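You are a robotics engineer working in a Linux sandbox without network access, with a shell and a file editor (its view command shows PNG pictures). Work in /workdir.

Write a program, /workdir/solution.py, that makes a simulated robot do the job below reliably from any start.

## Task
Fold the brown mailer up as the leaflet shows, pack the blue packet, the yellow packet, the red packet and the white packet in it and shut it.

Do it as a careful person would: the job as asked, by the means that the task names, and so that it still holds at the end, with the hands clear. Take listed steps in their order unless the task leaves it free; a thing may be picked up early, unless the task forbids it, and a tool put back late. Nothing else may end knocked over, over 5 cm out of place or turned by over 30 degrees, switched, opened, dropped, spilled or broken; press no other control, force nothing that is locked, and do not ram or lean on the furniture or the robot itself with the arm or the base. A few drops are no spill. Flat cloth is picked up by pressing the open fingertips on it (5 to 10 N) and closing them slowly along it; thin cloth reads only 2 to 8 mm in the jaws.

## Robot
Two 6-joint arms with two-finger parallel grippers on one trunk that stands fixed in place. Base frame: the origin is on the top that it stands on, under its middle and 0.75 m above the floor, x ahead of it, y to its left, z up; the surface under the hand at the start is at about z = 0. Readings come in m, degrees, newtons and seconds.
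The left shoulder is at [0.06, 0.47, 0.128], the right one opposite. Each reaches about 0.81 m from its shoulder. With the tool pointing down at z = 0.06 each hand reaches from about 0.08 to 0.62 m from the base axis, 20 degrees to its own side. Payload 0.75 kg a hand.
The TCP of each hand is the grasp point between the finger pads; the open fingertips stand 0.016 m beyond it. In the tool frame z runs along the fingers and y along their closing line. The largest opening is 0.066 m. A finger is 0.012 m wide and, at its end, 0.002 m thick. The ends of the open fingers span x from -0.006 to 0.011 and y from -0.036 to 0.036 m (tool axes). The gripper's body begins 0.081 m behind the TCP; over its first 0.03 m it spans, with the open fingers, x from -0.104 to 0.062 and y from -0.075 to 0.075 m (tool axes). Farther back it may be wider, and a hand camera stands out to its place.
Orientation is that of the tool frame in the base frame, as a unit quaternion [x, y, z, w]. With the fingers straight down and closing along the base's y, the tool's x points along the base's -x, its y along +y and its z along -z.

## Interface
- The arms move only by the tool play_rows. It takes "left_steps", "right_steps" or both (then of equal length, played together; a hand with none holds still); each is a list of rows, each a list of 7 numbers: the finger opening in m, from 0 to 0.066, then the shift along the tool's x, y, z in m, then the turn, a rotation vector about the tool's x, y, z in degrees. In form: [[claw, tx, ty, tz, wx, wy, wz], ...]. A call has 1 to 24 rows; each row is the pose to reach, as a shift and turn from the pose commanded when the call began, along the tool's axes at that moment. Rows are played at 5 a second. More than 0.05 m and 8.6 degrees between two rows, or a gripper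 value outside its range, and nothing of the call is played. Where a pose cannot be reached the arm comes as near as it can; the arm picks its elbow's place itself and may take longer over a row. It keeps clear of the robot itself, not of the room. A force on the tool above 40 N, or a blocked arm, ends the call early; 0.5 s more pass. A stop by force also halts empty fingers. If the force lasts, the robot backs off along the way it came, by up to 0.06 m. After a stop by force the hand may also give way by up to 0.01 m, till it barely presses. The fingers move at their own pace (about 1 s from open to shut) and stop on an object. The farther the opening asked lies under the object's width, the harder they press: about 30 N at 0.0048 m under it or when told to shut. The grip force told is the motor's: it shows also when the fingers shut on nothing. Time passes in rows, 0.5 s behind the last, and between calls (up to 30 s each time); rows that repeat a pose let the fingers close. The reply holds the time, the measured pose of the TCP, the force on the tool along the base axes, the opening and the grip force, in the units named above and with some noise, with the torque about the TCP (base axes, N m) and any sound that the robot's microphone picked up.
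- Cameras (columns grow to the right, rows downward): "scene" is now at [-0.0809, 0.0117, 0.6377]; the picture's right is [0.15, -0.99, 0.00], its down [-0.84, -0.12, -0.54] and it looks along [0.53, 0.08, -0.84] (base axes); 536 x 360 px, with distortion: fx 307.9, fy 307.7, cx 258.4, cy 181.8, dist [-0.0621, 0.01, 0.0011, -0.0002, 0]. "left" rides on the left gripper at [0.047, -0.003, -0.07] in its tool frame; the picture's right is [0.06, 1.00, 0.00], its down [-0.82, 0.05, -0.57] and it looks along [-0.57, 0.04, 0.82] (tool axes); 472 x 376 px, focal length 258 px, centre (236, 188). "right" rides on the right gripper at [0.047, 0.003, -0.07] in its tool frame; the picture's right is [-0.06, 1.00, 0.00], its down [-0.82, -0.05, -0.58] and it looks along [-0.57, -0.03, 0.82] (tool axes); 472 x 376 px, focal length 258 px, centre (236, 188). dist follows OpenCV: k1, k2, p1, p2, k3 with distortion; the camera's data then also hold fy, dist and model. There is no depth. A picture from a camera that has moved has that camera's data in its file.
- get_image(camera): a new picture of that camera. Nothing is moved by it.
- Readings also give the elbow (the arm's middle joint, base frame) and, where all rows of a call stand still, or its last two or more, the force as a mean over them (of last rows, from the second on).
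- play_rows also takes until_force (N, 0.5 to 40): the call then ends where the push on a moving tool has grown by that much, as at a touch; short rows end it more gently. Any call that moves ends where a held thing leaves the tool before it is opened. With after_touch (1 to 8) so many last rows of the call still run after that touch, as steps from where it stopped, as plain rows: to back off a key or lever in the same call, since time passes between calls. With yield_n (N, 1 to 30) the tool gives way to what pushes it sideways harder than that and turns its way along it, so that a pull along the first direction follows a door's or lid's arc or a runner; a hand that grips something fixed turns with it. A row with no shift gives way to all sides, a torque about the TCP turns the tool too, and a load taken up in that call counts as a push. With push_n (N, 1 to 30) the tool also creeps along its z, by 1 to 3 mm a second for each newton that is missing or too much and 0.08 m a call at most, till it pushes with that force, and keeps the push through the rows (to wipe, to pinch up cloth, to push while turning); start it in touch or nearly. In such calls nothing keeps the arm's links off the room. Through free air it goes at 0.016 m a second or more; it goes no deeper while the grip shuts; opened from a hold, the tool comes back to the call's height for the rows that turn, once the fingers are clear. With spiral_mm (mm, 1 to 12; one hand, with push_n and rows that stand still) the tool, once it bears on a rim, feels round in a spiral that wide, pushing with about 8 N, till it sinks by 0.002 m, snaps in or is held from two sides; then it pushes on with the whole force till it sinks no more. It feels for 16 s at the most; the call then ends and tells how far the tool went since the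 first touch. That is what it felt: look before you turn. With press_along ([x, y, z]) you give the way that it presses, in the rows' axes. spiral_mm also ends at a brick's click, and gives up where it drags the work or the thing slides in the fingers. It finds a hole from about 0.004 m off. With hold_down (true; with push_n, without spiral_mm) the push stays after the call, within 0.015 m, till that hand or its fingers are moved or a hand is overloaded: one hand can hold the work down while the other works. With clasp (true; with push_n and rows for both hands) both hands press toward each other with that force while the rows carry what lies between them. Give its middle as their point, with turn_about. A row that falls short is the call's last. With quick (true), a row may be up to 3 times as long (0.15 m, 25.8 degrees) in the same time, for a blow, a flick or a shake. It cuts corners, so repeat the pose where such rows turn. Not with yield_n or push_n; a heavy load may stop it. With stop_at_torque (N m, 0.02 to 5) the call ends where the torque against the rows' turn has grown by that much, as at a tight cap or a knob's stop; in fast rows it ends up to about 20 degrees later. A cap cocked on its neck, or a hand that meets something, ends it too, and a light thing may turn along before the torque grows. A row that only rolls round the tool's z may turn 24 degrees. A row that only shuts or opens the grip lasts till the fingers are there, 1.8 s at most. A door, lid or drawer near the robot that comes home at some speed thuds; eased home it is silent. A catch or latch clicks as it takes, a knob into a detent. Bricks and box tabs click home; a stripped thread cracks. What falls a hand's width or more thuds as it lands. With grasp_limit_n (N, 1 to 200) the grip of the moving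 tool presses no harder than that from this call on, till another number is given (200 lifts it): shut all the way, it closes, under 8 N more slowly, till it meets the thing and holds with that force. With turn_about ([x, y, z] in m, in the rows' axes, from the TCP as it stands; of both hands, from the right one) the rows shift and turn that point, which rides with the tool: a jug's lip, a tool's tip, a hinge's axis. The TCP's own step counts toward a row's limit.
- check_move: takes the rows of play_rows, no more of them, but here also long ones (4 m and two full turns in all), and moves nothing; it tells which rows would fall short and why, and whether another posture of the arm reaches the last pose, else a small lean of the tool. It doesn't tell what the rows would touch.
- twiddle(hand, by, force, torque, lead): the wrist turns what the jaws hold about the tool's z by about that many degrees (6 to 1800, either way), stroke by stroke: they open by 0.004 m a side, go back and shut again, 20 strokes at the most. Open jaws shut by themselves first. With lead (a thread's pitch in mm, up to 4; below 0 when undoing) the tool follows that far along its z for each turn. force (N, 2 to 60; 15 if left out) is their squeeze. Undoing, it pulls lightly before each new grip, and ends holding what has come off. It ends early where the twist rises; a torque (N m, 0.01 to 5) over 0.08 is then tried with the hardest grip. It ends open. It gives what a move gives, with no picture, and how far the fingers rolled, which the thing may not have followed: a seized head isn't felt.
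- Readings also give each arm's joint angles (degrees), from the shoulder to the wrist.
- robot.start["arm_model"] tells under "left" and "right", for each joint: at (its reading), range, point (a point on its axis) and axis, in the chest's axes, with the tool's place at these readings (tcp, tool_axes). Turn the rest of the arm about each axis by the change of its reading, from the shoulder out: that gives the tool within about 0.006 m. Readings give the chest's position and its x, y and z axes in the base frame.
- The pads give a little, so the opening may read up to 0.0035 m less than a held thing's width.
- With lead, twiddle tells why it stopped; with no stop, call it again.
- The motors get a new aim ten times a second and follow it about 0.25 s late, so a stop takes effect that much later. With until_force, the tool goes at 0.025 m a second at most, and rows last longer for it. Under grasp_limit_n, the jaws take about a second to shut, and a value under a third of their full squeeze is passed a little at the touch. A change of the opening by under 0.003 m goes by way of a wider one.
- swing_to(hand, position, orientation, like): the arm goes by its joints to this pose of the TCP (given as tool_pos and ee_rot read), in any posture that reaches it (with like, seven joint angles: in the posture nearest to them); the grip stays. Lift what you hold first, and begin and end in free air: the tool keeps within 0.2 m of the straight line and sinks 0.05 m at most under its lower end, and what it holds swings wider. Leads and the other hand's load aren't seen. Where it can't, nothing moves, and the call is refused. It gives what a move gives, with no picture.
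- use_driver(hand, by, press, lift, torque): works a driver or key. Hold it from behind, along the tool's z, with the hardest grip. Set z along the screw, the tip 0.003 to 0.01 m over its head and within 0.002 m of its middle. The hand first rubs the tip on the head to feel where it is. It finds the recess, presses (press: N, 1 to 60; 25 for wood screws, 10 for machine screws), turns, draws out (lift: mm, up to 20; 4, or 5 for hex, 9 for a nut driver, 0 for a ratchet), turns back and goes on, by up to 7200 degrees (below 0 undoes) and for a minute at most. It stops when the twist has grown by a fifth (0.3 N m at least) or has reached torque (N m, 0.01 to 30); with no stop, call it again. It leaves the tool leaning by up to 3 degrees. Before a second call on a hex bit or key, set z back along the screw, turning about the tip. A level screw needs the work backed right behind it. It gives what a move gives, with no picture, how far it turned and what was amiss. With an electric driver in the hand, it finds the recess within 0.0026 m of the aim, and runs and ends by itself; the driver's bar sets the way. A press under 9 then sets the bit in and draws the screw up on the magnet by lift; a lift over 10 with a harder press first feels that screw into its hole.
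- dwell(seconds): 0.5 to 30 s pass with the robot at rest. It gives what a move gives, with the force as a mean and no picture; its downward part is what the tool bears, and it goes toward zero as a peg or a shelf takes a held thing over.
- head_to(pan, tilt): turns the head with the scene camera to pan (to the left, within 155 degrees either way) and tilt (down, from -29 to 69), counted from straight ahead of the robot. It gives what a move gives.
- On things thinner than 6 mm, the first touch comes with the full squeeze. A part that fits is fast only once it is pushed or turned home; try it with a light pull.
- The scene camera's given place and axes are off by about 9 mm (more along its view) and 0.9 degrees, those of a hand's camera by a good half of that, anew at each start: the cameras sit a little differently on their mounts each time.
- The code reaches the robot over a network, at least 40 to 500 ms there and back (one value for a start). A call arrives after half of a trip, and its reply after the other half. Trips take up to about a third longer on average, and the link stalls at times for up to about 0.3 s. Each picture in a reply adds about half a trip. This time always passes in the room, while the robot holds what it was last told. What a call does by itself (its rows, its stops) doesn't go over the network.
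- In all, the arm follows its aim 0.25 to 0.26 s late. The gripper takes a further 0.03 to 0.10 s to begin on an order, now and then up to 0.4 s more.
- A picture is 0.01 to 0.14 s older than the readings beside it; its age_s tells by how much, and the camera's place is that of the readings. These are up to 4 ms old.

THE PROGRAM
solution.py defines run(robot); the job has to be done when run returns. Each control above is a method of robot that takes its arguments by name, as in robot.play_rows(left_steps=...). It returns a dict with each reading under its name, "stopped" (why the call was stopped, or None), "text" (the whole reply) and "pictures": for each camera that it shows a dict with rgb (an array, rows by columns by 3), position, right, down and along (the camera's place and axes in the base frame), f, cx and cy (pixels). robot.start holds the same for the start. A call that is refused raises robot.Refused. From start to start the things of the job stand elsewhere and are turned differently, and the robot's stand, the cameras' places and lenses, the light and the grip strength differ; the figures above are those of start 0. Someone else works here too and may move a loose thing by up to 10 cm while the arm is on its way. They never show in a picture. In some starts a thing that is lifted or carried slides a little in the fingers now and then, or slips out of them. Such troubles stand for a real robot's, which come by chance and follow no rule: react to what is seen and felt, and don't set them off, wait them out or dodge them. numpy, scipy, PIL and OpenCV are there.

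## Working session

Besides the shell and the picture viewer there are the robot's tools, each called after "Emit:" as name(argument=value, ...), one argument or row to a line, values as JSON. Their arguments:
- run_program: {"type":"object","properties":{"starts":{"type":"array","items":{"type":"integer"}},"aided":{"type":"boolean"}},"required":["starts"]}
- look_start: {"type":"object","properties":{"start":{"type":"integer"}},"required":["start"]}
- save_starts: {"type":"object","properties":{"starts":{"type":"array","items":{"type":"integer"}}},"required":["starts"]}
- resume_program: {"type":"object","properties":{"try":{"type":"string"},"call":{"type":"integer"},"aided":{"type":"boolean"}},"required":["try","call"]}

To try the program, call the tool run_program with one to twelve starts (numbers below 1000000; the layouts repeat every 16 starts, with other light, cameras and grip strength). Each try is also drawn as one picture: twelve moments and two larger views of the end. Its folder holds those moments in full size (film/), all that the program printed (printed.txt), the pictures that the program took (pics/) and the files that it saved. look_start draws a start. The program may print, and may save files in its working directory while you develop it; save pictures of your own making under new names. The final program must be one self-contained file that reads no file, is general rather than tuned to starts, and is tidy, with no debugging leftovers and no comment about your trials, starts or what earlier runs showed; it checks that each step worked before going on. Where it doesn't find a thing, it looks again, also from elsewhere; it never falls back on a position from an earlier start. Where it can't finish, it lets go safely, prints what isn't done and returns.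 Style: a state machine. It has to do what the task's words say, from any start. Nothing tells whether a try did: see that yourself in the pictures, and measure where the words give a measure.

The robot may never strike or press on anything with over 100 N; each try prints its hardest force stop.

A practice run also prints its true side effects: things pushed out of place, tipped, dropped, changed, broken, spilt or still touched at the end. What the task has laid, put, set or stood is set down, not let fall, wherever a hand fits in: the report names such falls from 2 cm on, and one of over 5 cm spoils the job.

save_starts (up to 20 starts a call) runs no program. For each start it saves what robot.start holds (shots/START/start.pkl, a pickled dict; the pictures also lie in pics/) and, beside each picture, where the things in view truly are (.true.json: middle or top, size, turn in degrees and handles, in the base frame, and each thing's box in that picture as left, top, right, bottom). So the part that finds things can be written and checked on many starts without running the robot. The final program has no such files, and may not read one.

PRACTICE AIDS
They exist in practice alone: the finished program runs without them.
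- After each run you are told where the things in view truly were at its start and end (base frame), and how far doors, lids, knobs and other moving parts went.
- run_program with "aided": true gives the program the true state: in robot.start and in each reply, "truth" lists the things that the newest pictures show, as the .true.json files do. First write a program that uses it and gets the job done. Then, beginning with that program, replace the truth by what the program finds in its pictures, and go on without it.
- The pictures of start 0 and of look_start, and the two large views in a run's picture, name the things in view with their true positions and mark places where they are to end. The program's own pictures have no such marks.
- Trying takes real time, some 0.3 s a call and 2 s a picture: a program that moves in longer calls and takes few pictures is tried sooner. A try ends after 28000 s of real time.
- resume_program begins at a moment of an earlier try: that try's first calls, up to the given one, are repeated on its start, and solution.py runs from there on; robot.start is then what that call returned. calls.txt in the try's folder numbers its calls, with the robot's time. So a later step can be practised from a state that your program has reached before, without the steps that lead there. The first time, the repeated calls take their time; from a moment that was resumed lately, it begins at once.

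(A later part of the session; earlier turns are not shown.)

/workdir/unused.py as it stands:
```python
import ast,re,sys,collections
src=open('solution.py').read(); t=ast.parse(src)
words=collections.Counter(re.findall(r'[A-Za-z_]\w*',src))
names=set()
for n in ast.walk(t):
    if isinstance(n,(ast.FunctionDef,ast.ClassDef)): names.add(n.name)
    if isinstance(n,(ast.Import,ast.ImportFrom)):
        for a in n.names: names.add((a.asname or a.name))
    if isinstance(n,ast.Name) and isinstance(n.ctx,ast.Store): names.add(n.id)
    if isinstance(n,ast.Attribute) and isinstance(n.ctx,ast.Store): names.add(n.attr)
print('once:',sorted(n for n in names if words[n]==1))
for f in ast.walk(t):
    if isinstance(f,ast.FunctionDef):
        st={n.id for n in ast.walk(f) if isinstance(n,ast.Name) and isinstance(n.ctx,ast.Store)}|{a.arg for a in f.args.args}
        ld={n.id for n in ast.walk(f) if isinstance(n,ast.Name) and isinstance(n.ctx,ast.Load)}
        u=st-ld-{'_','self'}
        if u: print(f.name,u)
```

Emit:
run_program(
  starts=[5012,5029,6044,4021,210,6026,208],
  aided=true,
)

```text
start 5012: the program ran to its end; ended at 1324 s after 522 calls; force stops 0; side effects: none; picture: runs/096_start5012/film.png
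truly, at the start (base frame, m): brown mailer middle [0.233, 0.37, 0.002], turned -91.0 degrees; blue packet middle [0.597, 0.291, 0.008], turned -121.0 degrees; brown mailer inside top [0.237, 0.37, 0.003], turned -91.0 degrees; yellow packet middle [0.302, 0.02, 0.008], turned -47.0 degrees; red packet middle [0.363, 0.104, 0.008], turned 11.0 degrees; white packet middle [0.157, 0.046, 0.008], turned -5.0 degrees; leaflet middle [0.494, -0.51, 0.133], turned -90.0 degrees; large grey hook middle [0.301, -0.326, 0.005], turned -10.0 degrees; brown mailer back wall middle [0.331, 0.368, 0.002], turned to -0.0 degrees (shut 90.0, open 0.0); brown mailer left back ear middle [0.333, 0.503, 0.002], turned to 0.0 degrees (shut 90.0, open 0.0); brown mailer lid middle [0.428, 0.366, 0.002], turned to 0.0 degrees (shut 90.0, open 0.0); brown mailer left lid wing middle [0.432, 0.486, 0.002], turned to 0.0 degrees (shut 90.0, open 0.0); brown mailer left outer wall middle [0.237, 0.51, 0.002], turned to 0.0 degrees (shut 90.0, open 0.0); brown mailer left wall top middle [0.238, 0.545, 0.002], turned to 0.0 degrees (shut 90.0, open 0.0); white neck cover middle [0.275, -0.21, 0.007], turned -78.0 degrees; brown mailer right back ear middle [0.327, 0.233, 0.002], turned to 0.0 degrees (shut 90.0, open 0.0)
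truly, at the end (base frame, m): white neck cover middle [0.275, -0.21, 0.007], turned -78.0 degrees; wide steel spring middle [0.2, -0.185, 0.01], turned -70.0 degrees; large grey hook middle [0.301, -0.326, 0.005], turned -10.0 degrees; black grip pad middle [0.195, -0.255, 0.004], turned -105.0 degrees; brown mailer right wall top middle [0.23, -0.017, 0.064], turned to 91.6 degrees (shut 90.0, open 0.0); blue hanger jaw middle [0.074, -0.243, 0.012], turned -96.0 degrees; brown mailer left wall top middle [0.236, 0.193, 0.065], turned to 90.0 degrees (shut 90.0, open 0.0); white hanger lever middle [0.094, -0.166, 0.004], turned -85.0 degrees; brown mailer right outer wall middle [0.23, -0.021, 0.033], turned to 89.6 degrees (shut 90.0, open 0.0); brown mailer right inner wall middle [0.231, -0.014, 0.033], turned to 87.7 degrees (shut 90.0, open 0.0); brown mailer left outer wall middle [0.236, 0.196, 0.033], turned to 89.6 degrees (shut 90.0, open 0.0); brown mailer left inner wall middle [0.235, 0.189, 0.034], turned to 89.4 degrees (shut 90.0, open 0.0); brown mailer left lid wing middle [0.235, 0.184, 0.039], turned to 92.8 degrees (shut 90.0, open 0.0); teal dryer arm middle [0.475, 0.598, 0.008], turned -173.0 degrees; grey end stop middle [0.02, -0.34, 0.007], turned -100.0 degrees; leaflet middle [0.541, -0.046, 0.133], turned -91.0 degrees
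truly, parts that move: brown mailer back wall turns from 90 (shut) to 0 (open) degrees: -0 at the start, -0.6 to 140.9 on the way, 91.2 at the end; brown mailer left back ear turns from 90 (shut) to 0 (open) degrees: 0 at the start, -1.2 to 168.3 on the way, 89.6 at the end; brown mailer lid turns from 90 (shut) to 0 (open) degrees: 0 at the start, -2.4 to 90.8 on the way, 90.8 at the end; brown mailer left lid wing turns from 90 (shut) to 0 (open) degrees: 0 at the start, 0 to 172 on the way, 92.8 at the end; brown mailer left outer wall turns from 90 (shut) to 0 (open) degrees: 0 at the start, 0 to 90.4 on the way, 89.6 at the end; brown mailer left wall top turns from 90 (shut) to 0 (open) degrees: 0 at the start, 0 to 97.7 on the way, 90 at the end; brown mailer right back ear turns from 90 (shut) to 0 (open) degrees: 0 at the start, -33.3 to 166.8 on the way, 89.6 at the end; brown mailer left inner wall turns from 90 (shut) to 0 (open) degrees: 0 at the start, 0 to 109.5 on the way, 89.4 at the end

start 5029: the program ran to its end; ended at 1236 s after 528 calls; force stops 0; side effects: none; picture: runs/096_start5029/film.png
truly, at the start (base frame, m): brown mailer middle [0.136, 0.254, 0.002], turned -104.0 degrees; blue packet middle [0.362, 0.079, 0.01], turned 127.0 degrees; brown mailer inside top [0.14, 0.253, 0.003], turned -104.0 degrees; yellow packet middle [0.226, -0.07, 0.008], turned -86.0 degrees; red packet middle [0.554, 0.227, 0.008], turned -3.0 degrees; white packet middle [0.342, -0.06, 0.008], turned 111.0 degrees; leaflet middle [0.494, -0.56, 0.133], turned -90.0 degrees; large grey hook middle [0.301, -0.376, 0.005], turned -10.0 degrees; brown mailer left lid wing middle [0.355, 0.325, 0.002], turned to 0.0 degrees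 (shut 90.0, open 0.0); brown mailer left back ear middle [0.262, 0.362, 0.002], turned to 0.0 degrees (shut 90.0, open 0.0); brown mailer lid middle [0.325, 0.208, 0.002], turned to -0.0 degrees (shut 90.0, open 0.0); brown mailer back wall middle [0.232, 0.231, 0.002], turned to -0.0 degrees (shut 90.0, open 0.0); brown mailer tuck flap middle [0.416, 0.187, 0.002], turned to 0.0 degrees (shut 90.0, open 0.0); brown mailer left outer wall middle [0.169, 0.39, 0.002], turned to -0.0 degrees (shut 90.0, open 0.0); brown mailer left wall top middle [0.178, 0.424, 0.002], turned to 0.0 degrees (shut 90.0, open 0.0); white neck cover middle [0.275, -0.26, 0.007], turned -78.0 degrees
truly, at the end (base frame, m): white neck cover middle [0.275, -0.26, 0.007], turned -78.0 degrees; wide steel spring middle [0.2, -0.235, 0.01], turned -70.0 degrees; black grip pad middle [0.195, -0.305, 0.004], turned -105.0 degrees; large grey hook middle [0.301, -0.376, 0.005], turned -10.0 degrees; brown mailer right wall top middle [0.23, -0.023, 0.064], turned to 93.1 degrees (shut 90.0, open 0.0); white hanger lever middle [0.094, -0.216, 0.004], turned -85.0 degrees; brown mailer left wall top middle [0.243, 0.187, 0.065], turned to 90.9 degrees (shut 90.0, open 0.0); blue hanger jaw middle [0.074, -0.293, 0.012], turned -96.0 degrees; brown mailer right outer wall middle [0.23, -0.026, 0.033], turned to 89.6 degrees (shut 90.0, open 0.0); teal dryer arm middle [0.475, 0.548, 0.008], turned -173.0 degrees; brown mailer right inner wall middle [0.23, -0.019, 0.033], turned to 86.2 degrees (shut 90.0, open 0.0); brown mailer right lid wing middle [0.23, -0.014, 0.039], turned to 90.8 degrees (shut 90.0, open 0.0); brown mailer left outer wall middle [0.243, 0.191, 0.033], turned to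 89.6 degrees (shut 90.0, open 0.0); brown mailer left inner wall middle [0.243, 0.184, 0.033], turned to 88.5 degrees (shut 90.0, open 0.0); brown mailer left lid wing middle [0.242, 0.179, 0.039], turned to 90.0 degrees (shut 90.0, open 0.0); leaflet middle [0.541, -0.101, 0.133], turned -92.0 degrees
truly, parts that move: brown mailer left lid wing turns from 90 (shut) to 0 (open) degrees: 0 at the start, 0 to 172 on the way, 90 at the end; brown mailer left back ear turns from 90 (shut) to 0 (open) degrees: 0 at the start, -1.2 to 170.8 on the way, 89.6 at the end; brown mailer lid turns from 90 (shut) to 0 (open) degrees: -0 at the start, -3.1 to 90.8 on the way, 90.8 at the end; brown mailer back wall turns from 90 (shut) to 0 (open) degrees: -0 at the start, -0.6 to 140.6 on the way, 91.2 at the end; brown mailer tuck flap turns from 90 (shut) to 0 (open) degrees: 0 at the start, -1.8 to 119.1 on the way, 88.7 at the end; brown mailer left outer wall turns from 90 (shut) to 0 (open) degrees: -0 at the start, -0 to 90.4 on the way, 89.6 at the end; brown mailer left wall top turns from 90 (shut) to 0 (open) degrees: 0 at the start, 0 to 97.6 on the way, 90.9 at the end; brown mailer left inner wall turns from 90 (shut) to 0 (open) degrees: 0 at the start, 0 to 109.2 on the way, 88.5 at the end

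start 6044: the program ran to its end; ended at 1276 s after 541 calls; force stops 0; side effects: none; picture: runs/096_start6044/film.png
truly, at the start (base frame, m): brown mailer middle [0.095, 0.289, 0.002], turned -89.0 degrees; blue packet middle [0.264, -0.009, 0.008], turned 107.0 degrees; brown mailer inside top [0.099, 0.289, 0.003], turned -89.0 degrees; yellow packet middle [0.076, -0.089, 0.008], turned 78.0 degrees; red packet middle [0.592, 0.239, 0.008], turned 103.0 degrees; white packet middle [0.323, 0.087, 0.008], turned 14.0 degrees; leaflet middle [0.494, -0.56, 0.133], turned -90.0 degrees; large grey hook middle [0.301, -0.376, 0.005], turned -10.0 degrees; brown mailer left lid wing middle [0.288, 0.415, 0.002], turned to 0.0 degrees (shut 90.0, open 0.0); white neck cover middle [0.275, -0.26, 0.007], turned -78.0 degrees; brown mailer tuck flap middle [0.382, 0.297, 0.002], turned to -0.0 degrees (shut 90.0, open 0.0); black grip pad middle [0.195, -0.305, 0.004], turned -105.0 degrees; white hanger frame middle [0.157, -0.56, 0.01], turned -90.0 degrees; brown mailer lid middle [0.29, 0.294, 0.002], turned to -0.0 degrees (shut 90.0, open 0.0); teal dryer arm middle [0.475, 0.548, 0.008], turned -173.0 degrees; small grey hook middle [0.28, -0.708, 0.006], turned 10.0 degrees
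truly, at the end (base frame, m): white neck cover middle [0.275, -0.26, 0.007], turned -78.0 degrees; wide steel spring middle [0.2, -0.235, 0.01], turned -70.0 degrees; black grip pad middle [0.195, -0.305, 0.004], turned -105.0 degrees; large grey hook middle [0.301, -0.376, 0.005], turned -10.0 degrees; brown mailer right wall top middle [0.236, -0.021, 0.064], turned to 93.5 degrees (shut 90.0, open 0.0); white hanger lever middle [0.094, -0.216, 0.004], turned -85.0 degrees; blue hanger jaw middle [0.074, -0.293, 0.012], turned -96.0 degrees; brown mailer left wall top middle [0.242, 0.19, 0.065], turned to 90.8 degrees (shut 90.0, open 0.0); brown mailer right outer wall middle [0.236, -0.024, 0.033], turned to 89.6 degrees (shut 90.0, open 0.0); teal dryer arm middle [0.475, 0.548, 0.008], turned -173.0 degrees; brown mailer right inner wall middle [0.236, -0.017, 0.033], turned to 85.8 degrees (shut 90.0, open 0.0); brown mailer right lid wing middle [0.235, -0.012, 0.039], turned to 90.8 degrees (shut 90.0, open 0.0); brown mailer left outer wall middle [0.243, 0.193, 0.033], turned to 89.6 degrees (shut 90.0, open 0.0); brown mailer left inner wall middle [0.242, 0.186, 0.033], turned to 88.5 degrees (shut 90.0, open 0.0); brown mailer left lid wing middle [0.242, 0.181, 0.039], turned to 90.0 degrees (shut 90.0, open 0.0); leaflet middle [0.533, -0.094, 0.133], turned -87.0 degrees
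truly, parts that move: brown mailer left lid wing turns from 90 (shut) to 0 (open) degrees: 0 at the start, 0 to 172 on the way, 90 at the end; brown mailer tuck flap turns from 90 (shut) to 0 (open) degrees: -0 at the start, -1.7 to 118.7 on the way, 88.8 at the end; brown mailer lid turns from 90 (shut) to 0 (open) degrees: -0 at the start, -2.1 to 90.8 on the way, 90.8 at the end; brown mailer left back ear turns from 90 (shut) to 0 (open) degrees: 0 at the start, -1.2 to 172 on the way, 89.6 at the end; brown mailer back wall turns from 90 (shut) to 0 (open) degrees: -0 at the start, -0.4 to 140 on the way, 91.2 at the end; brown mailer left outer wall turns from 90 (shut) to 0 (open) degrees: 0 at the start, 0 to 90.4 on the way, 89.6 at the end; brown mailer right lid wing turns from 90 (shut) to 0 (open) degrees: 0 at the start, 0 to 172 on the way, 90.8 at the end; brown mailer right back ear turns from 90 (shut) to 0 (open) degrees: 0 at the start, -33.2 to 167.9 on the way, 89.6 at the end

start 4021: the program ran to its end; ended at 1268 s after 531 calls; force stops 0; side effects: none; picture: runs/096_start4021/film.png
truly, at the start (base frame, m): brown mailer middle [0.136, 0.254, 0.002], turned -104.0 degrees; blue packet middle [0.362, 0.079, 0.01], turned 127.0 degrees; brown mailer inside top [0.14, 0.253, 0.003], turned -104.0 degrees; yellow packet middle [0.226, -0.07, 0.008], turned -86.0 degrees; red packet middle [0.554, 0.227, 0.008], turned -3.0 degrees; white packet middle [0.342, -0.06, 0.008], turned 111.0 degrees; brown mailer right lid wing middle [0.299, 0.091, 0.002], turned to -0.0 degrees (shut 90.0, open 0.0); brown mailer right back ear middle [0.199, 0.1, 0.002], turned to 0.0 degrees (shut 90.0, open 0.0); leaflet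 middle [0.541, -0.101, 0.133], turned -92.0 degrees; brown mailer right inner wall middle [0.087, 0.051, 0.002], turned to 0.0 degrees (shut 90.0, open 0.0); brown mailer right wall top middle [0.095, 0.084, 0.002], turned to 0.0 degrees (shut 90.0, open 0.0); brown mailer lid middle [0.325, 0.208, 0.002], turned to -0.0 degrees (shut 90.0, open 0.0); brown mailer right outer wall middle [0.104, 0.118, 0.002], turned to 0.0 degrees (shut 90.0, open 0.0); brown mailer tuck flap middle [0.416, 0.186, 0.002], turned to 0.0 degrees (shut 90.0, open 0.0); wide steel spring middle [0.2, -0.235, 0.01], turned -70.0 degrees; brown mailer back wall middle [0.232, 0.231, 0.002], turned to -0.0 degrees (shut 90.0, open 0.0)
truly, at the end (base frame, m): white neck cover middle [0.275, -0.26, 0.007], turned -78.0 degrees; wide steel spring middle [0.2, -0.235, 0.01], turned -70.0 degrees; black grip pad middle [0.195, -0.305, 0.004], turned -105.0 degrees; large grey hook middle [0.301, -0.376, 0.005], turned -10.0 degrees; white hanger lever middle [0.094, -0.216, 0.004], turned -85.0 degrees; brown mailer right wall top middle [0.232, -0.016, 0.065], turned to 90.4 degrees (shut 90.0, open 0.0); brown mailer left wall top middle [0.25, 0.193, 0.065], turned to 88.6 degrees (shut 90.0, open 0.0); blue hanger jaw middle [0.074, -0.293, 0.012], turned -96.0 degrees; brown mailer right outer wall middle [0.232, -0.02, 0.033], turned to 89.6 degrees (shut 90.0, open 0.0); teal dryer arm middle [0.475, 0.548, 0.008], turned -173.0 degrees; brown mailer left outer wall middle [0.25, 0.197, 0.033], turned to 89.6 degrees (shut 90.0, open 0.0); brown mailer right inner wall middle [0.232, -0.012, 0.033], turned to 89.0 degrees (shut 90.0, open 0.0); brown mailer right lid wing middle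 [0.232, -0.008, 0.039], turned to 90.5 degrees (shut 90.0, open 0.0); brown mailer left inner wall middle [0.25, 0.19, 0.034], turned to 90.7 degrees (shut 90.0, open 0.0); brown mailer left lid wing middle [0.249, 0.185, 0.039], turned to 90.2 degrees (shut 90.0, open 0.0); leaflet middle [0.541, -0.101, 0.133], turned -92.0 degrees
truly, parts that move: brown mailer right lid wing turns from 90 (shut) to 0 (open) degrees: -0 at the start, -0 to 172 on the way, 90.5 at the end; brown mailer right back ear turns from 90 (shut) to 0 (open) degrees: 0 at the start, -33.1 to 164.7 on the way, 89.6 at the end; brown mailer right inner wall turns from 90 (shut) to 0 (open) degrees: 0 at the start, 0 to 110.1 on the way, 89 at the end; brown mailer right wall top turns from 90 (shut) to 0 (open) degrees: 0 at the start, 0 to 95.5 on the way, 90.4 at the end; brown mailer lid turns from 90 (shut) to 0 (open) degrees: -0 at the start, -2.6 to 90.8 on the way, 90.8 at the end; brown mailer right outer wall turns from 90 (shut) to 0 (open) degrees: 0 at the start, 0 to 90.4 on the way, 89.6 at the end; brown mailer tuck flap turns from 90 (shut) to 0 (open) degrees: 0 at the start, -1.7 to 118.2 on the way, 88.7 at the end; brown mailer back wall turns from 90 (shut) to 0 (open) degrees: -0 at the start, -0.6 to 140.5 on the way, 91.2 at the end

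start 210: the program ran to its end; ended at 1189 s after 529 calls; force stops 1, the hardest at 40 N; side effects: none; picture: runs/096_start210/film.png
truly, at the start (base frame, m): brown mailer middle [0.096, 0.29, 0.002], turned -88.0 degrees; blue packet middle [0.376, 0.109, 0.008], turned 13.0 degrees; brown mailer inside top [0.1, 0.29, 0.003], turned -88.0 degrees; yellow packet middle [0.233, 0.055, 0.008], turned -90.0 degrees; red packet middle [0.502, 0.428, 0.008], turned 22.0 degrees; white packet middle [0.304, -0.028, 0.008], turned -69.0 degrees; leaflet middle [0.494, -0.56, 0.133], turned -90.0 degrees; large grey hook middle [0.301, -0.376, 0.005], turned -10.0 degrees; white neck cover middle [0.275, -0.26, 0.007], turned -78.0 degrees; brown mailer left lid wing middle [0.288, 0.417, 0.002], turned to 0.0 degrees (shut 90.0, open 0.0); brown mailer tuck flap middle [0.383, 0.299, 0.002], turned to -0.0 degrees (shut 90.0, open 0.0); brown mailer lid middle [0.29, 0.296, 0.002], turned to -0.0 degrees (shut 90.0, open 0.0); black grip pad middle [0.195, -0.305, 0.004], turned -105.0 degrees; white hanger frame middle [0.157, -0.56, 0.01], turned -90.0 degrees; brown mailer left back ear middle [0.188, 0.428, 0.002], turned to 0.0 degrees (shut 90.0, open 0.0); brown mailer back wall middle [0.194, 0.293, 0.002], turned to -0.0 degrees (shut 90.0, open 0.0)
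truly, at the end (base frame, m): white neck cover middle [0.275, -0.26, 0.007], turned -78.0 degrees; wide steel spring middle [0.2, -0.235, 0.01], turned -70.0 degrees; black grip pad middle [0.195, -0.305, 0.004], turned -105.0 degrees; large grey hook middle [0.301, -0.376, 0.005], turned -10.0 degrees; white hanger lever middle [0.094, -0.216, 0.004], turned -85.0 degrees; brown mailer right wall top middle [0.222, -0.02, 0.064], turned to 93.2 degrees (shut 90.0, open 0.0); blue hanger jaw middle [0.074, -0.293, 0.012], turned -96.0 degrees; brown mailer left wall top middle [0.235, 0.19, 0.065], turned to 90.5 degrees (shut 90.0, open 0.0); brown mailer right outer wall middle [0.222, -0.023, 0.033], turned to 89.6 degrees (shut 90.0, open 0.0); brown mailer right inner wall middle [0.222, -0.016, 0.033], turned to 86.1 degrees (shut 90.0, open 0.0); teal dryer arm middle [0.475, 0.548, 0.008], turned -173.0 degrees; brown mailer left outer wall middle [0.235, 0.193, 0.033], turned to 89.6 degrees (shut 90.0, open 0.0); brown mailer left inner wall middle [0.234, 0.186, 0.033], turned to 88.9 degrees (shut 90.0, open 0.0); brown mailer left lid wing middle [0.234, 0.182, 0.039], turned to 89.8 degrees (shut 90.0, open 0.0); leaflet middle [0.544, -0.112, 0.133], turned -91.0 degrees; brown mailer lid middle [0.228, 0.085, 0.062], turned to 90.8 degrees (shut 90.0, open 0.0)
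truly, parts that move: brown mailer left lid wing turns from 90 (shut) to 0 (open) degrees: 0 at the start, 0 to 172 on the way, 89.8 at the end; brown mailer tuck flap turns from 90 (shut) to 0 (open) degrees: -0 at the start, -1.8 to 118.3 on the way, 88.7 at the end; brown mailer lid turns from 90 (shut) to 0 (open) degrees: -0 at the start, -2.5 to 90.8 on the way, 90.8 at the end; brown mailer left back ear turns from 90 (shut) to 0 (open) degrees: 0 at the start, 0 to 170.6 on the way, 89.6 at the end; brown mailer back wall turns from 90 (shut) to 0 (open) degrees: -0 at the start, -0.5 to 140.5 on the way, 91.2 at the end; brown mailer left outer wall turns from 90 (shut) to 0 (open) degrees: 0 at the start, 0 to 90.4 on the way, 89.6 at the end; brown mailer right lid wing turns from 90 (shut) to 0 (open) degrees: 0 at the start, 0 to 172 on the way, 89.9 at the end; brown mailer right back ear turns from 90 (shut) to 0 (open) degrees: 0 at the start, -33.2 to 164.2 on the way, 89.6 at the end

start 6026: the program ran to its end; ended at 1270 s after 556 calls; force stops 0; side effects: none; picture: runs/096_start6026/film.png
truly, at the start (base frame, m): brown mailer middle [0.07, 0.288, 0.002], turned -78.0 degrees; blue packet middle [0.463, 0.284, 0.008], turned 138.0 degrees; brown mailer inside top [0.074, 0.289, 0.003], turned -78.0 degrees; yellow packet middle [0.101, -0.052, 0.008], turned -168.0 degrees; red packet middle [0.348, -0.103, 0.008], turned 82.0 degrees; white packet middle [0.489, 0.156, 0.008], turned 58.0 degrees; leaflet middle [0.494, -0.56, 0.133], turned -90.0 degrees; large grey hook middle [0.301, -0.376, 0.005], turned -10.0 degrees; brown mailer tuck flap middle [0.351, 0.348, 0.002], turned to -0.0 degrees (shut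 90.0, open 0.0); brown mailer lid middle [0.26, 0.329, 0.002], turned to 0.0 degrees (shut 90.0, open 0.0); brown mailer left lid wing middle [0.236, 0.447, 0.002], turned to 0.0 degrees (shut 90.0, open 0.0); brown mailer right lid wing middle [0.287, 0.211, 0.002], turned to 0.0 degrees (shut 90.0, open 0.0); brown mailer back wall middle [0.166, 0.309, 0.002], turned to -0.0 degrees (shut 90.0, open 0.0); white neck cover middle [0.275, -0.26, 0.007], turned -78.0 degrees; black grip pad middle [0.195, -0.305, 0.004], turned -105.0 degrees; white hanger frame middle [0.157, -0.56, 0.01], turned -90.0 degrees
truly, at the end (base frame, m): white neck cover middle [0.275, -0.26, 0.007], turned -78.0 degrees; wide steel spring middle [0.2, -0.235, 0.01], turned -70.0 degrees; black grip pad middle [0.195, -0.305, 0.004], turned -105.0 degrees; large grey hook middle [0.301, -0.376, 0.005], turned -10.0 degrees; white hanger lever middle [0.094, -0.216, 0.004], turned -85.0 degrees; brown mailer right wall top middle [0.227, -0.019, 0.064], turned to 94.1 degrees (shut 90.0, open 0.0); blue hanger jaw middle [0.074, -0.293, 0.012], turned -96.0 degrees; brown mailer left wall top middle [0.238, 0.191, 0.064], turned to 92.3 degrees (shut 90.0, open 0.0); brown mailer right outer wall middle [0.227, -0.022, 0.033], turned to 89.6 degrees (shut 90.0, open 0.0); brown mailer right inner wall middle [0.227, -0.015, 0.033], turned to 85.2 degrees (shut 90.0, open 0.0); teal dryer arm middle [0.475, 0.548, 0.008], turned -173.0 degrees; brown mailer left outer wall middle [0.238, 0.195, 0.033], turned to 89.6 degrees (shut 90.0, open 0.0); brown mailer left inner wall middle [0.238, 0.188, 0.033], turned to 87.1 degrees (shut 90.0, open 0.0); brown mailer left lid wing middle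 [0.237, 0.183, 0.039], turned to 90.3 degrees (shut 90.0, open 0.0); leaflet middle [0.538, -0.119, 0.133], turned -90.0 degrees; brown mailer lid middle [0.233, 0.086, 0.062], turned to 90.8 degrees (shut 90.0, open 0.0)
truly, parts that move: brown mailer tuck flap turns from 90 (shut) to 0 (open) degrees: -0 at the start, -2.7 to 119.1 on the way, 88.7 at the end; brown mailer lid turns from 90 (shut) to 0 (open) degrees: 0 at the start, -2.2 to 90.8 on the way, 90.8 at the end; brown mailer left lid wing turns from 90 (shut) to 0 (open) degrees: 0 at the start, 0 to 172 on the way, 90.3 at the end; brown mailer right lid wing turns from 90 (shut) to 0 (open) degrees: 0 at the start, 0 to 172 on the way, 90.8 at the end; brown mailer back wall turns from 90 (shut) to 0 (open) degrees: -0 at the start, -0.6 to 140.6 on the way, 91.2 at the end; brown mailer left back ear turns from 90 (shut) to 0 (open) degrees: 0 at the start, -1.2 to 171.1 on the way, 89.6 at the end; brown mailer right back ear turns from 90 (shut) to 0 (open) degrees: 0 at the start, -33.3 to 166.8 on the way, 89.6 at the end; brown mailer right wall top turns from 90 (shut) to 0 (open) degrees: 0 at the start, 0 to 98 on the way, 94.1 at the end

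start 208: the program ran to its end; ended at 1248 s after 548 calls; force stops 0; side effects: none; picture: runs/096_start208/film.png
truly, at the start (base frame, m): brown mailer middle [0.142, 0.218, 0.002], turned -96.0 degrees; blue packet middle [0.536, 0.188, 0.008], turned -158.0 degrees; brown mailer inside top [0.146, 0.217, 0.003], turned -96.0 degrees; yellow packet middle [0.277, -0.032, 0.008], turned -87.0 degrees; red packet middle [0.482, 0.345, 0.008], turned 49.0 degrees; white packet middle [0.112, -0.126, 0.008], turned -33.0 degrees; brown mailer right lid wing middle [0.325, 0.078, 0.002], turned to 0.0 degrees (shut 90.0, open 0.0); brown mailer right back ear middle [0.225, 0.074, 0.002], turned to 0.0 degrees (shut 90.0, open 0.0); brown mailer left lid wing middle [0.348, 0.318, 0.002], turned to 0.0 degrees (shut 90.0, open 0.0); brown mailer left back ear middle [0.251, 0.342, 0.002], turned to 0.0 degrees (shut 90.0, open 0.0); leaflet middle [0.493, -0.117, 0.133], turned -88.0 degrees; brown mailer right inner wall middle [0.121, 0.009, 0.002], turned to 0.0 degrees (shut 90.0, open 0.0); brown mailer right wall top middle [0.124, 0.044, 0.002], turned to 0.0 degrees (shut 90.0, open 0.0); brown mailer right outer wall middle [0.128, 0.078, 0.002], turned to 0.0 degrees (shut 90.0, open 0.0); brown mailer lid middle [0.335, 0.199, 0.002], turned to -0.0 degrees (shut 90.0, open 0.0); brown mailer back wall middle [0.239, 0.208, 0.002], turned to -0.0 degrees (shut 90.0, open 0.0)
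truly, at the end (base frame, m): white neck cover middle [0.275, -0.26, 0.007], turned -78.0 degrees; wide steel spring middle [0.2, -0.235, 0.01], turned -70.0 degrees; black grip pad middle [0.195, -0.305, 0.004], turned -105.0 degrees; large grey hook middle [0.301, -0.376, 0.005], turned -10.0 degrees; brown mailer right wall top middle [0.221, -0.017, 0.064], turned to 93.9 degrees (shut 90.0, open 0.0); white hanger lever middle [0.094, -0.216, 0.004], turned -85.0 degrees; leaflet middle [0.493, -0.117, 0.133], turned -88.0 degrees; blue hanger jaw middle [0.074, -0.293, 0.012], turned -96.0 degrees; brown mailer left wall top middle [0.232, 0.193, 0.065], turned to 90.9 degrees (shut 90.0, open 0.0); brown mailer right outer wall middle [0.221, -0.02, 0.033], turned to 89.6 degrees (shut 90.0, open 0.0); teal dryer arm middle [0.475, 0.548, 0.008], turned -173.0 degrees; brown mailer right inner wall middle [0.221, -0.013, 0.033], turned to 85.5 degrees (shut 90.0, open 0.0); brown mailer right lid wing middle [0.221, -0.008, 0.039], turned to 90.4 degrees (shut 90.0, open 0.0); brown mailer left outer wall middle [0.233, 0.197, 0.033], turned to 89.6 degrees (shut 90.0, open 0.0); brown mailer left inner wall middle [0.232, 0.19, 0.033], turned to 88.5 degrees (shut 90.0, open 0.0); brown mailer left lid wing middle [0.232, 0.185, 0.039], turned to 90.2 degrees (shut 90.0, open 0.0)
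truly, parts that move: brown mailer right lid wing turns from 90 (shut) to 0 (open) degrees: 0 at the start, 0 to 172 on the way, 90.4 at the end; brown mailer right back ear turns from 90 (shut) to 0 (open) degrees: 0 at the start, -32.9 to 165.8 on the way, 89.6 at the end; brown mailer left lid wing turns from 90 (shut) to 0 (open) degrees: 0 at the start, 0 to 172 on the way, 90.2 at the end; brown mailer left back ear turns from 90 (shut) to 0 (open) degrees: 0 at the start, 0 to 169.7 on the way, 89.6 at the end; brown mailer right inner wall turns from 90 (shut) to 0 (open) degrees: 0 at the start, 0 to 110.3 on the way, 85.5 at the end; brown mailer right wall top turns from 90 (shut) to 0 (open) degrees: 0 at the start, 0 to 94.6 on the way, 93.9 at the end; brown mailer right outer wall turns from 90 (shut) to 0 (open) degrees: 0 at the start, 0 to 90.5 on the way, 89.6 at the end; brown mailer lid turns from 90 (shut) to 0 (open) degrees: -0 at the start, -2.7 to 90.8 on the way, 90.8 at the end
```

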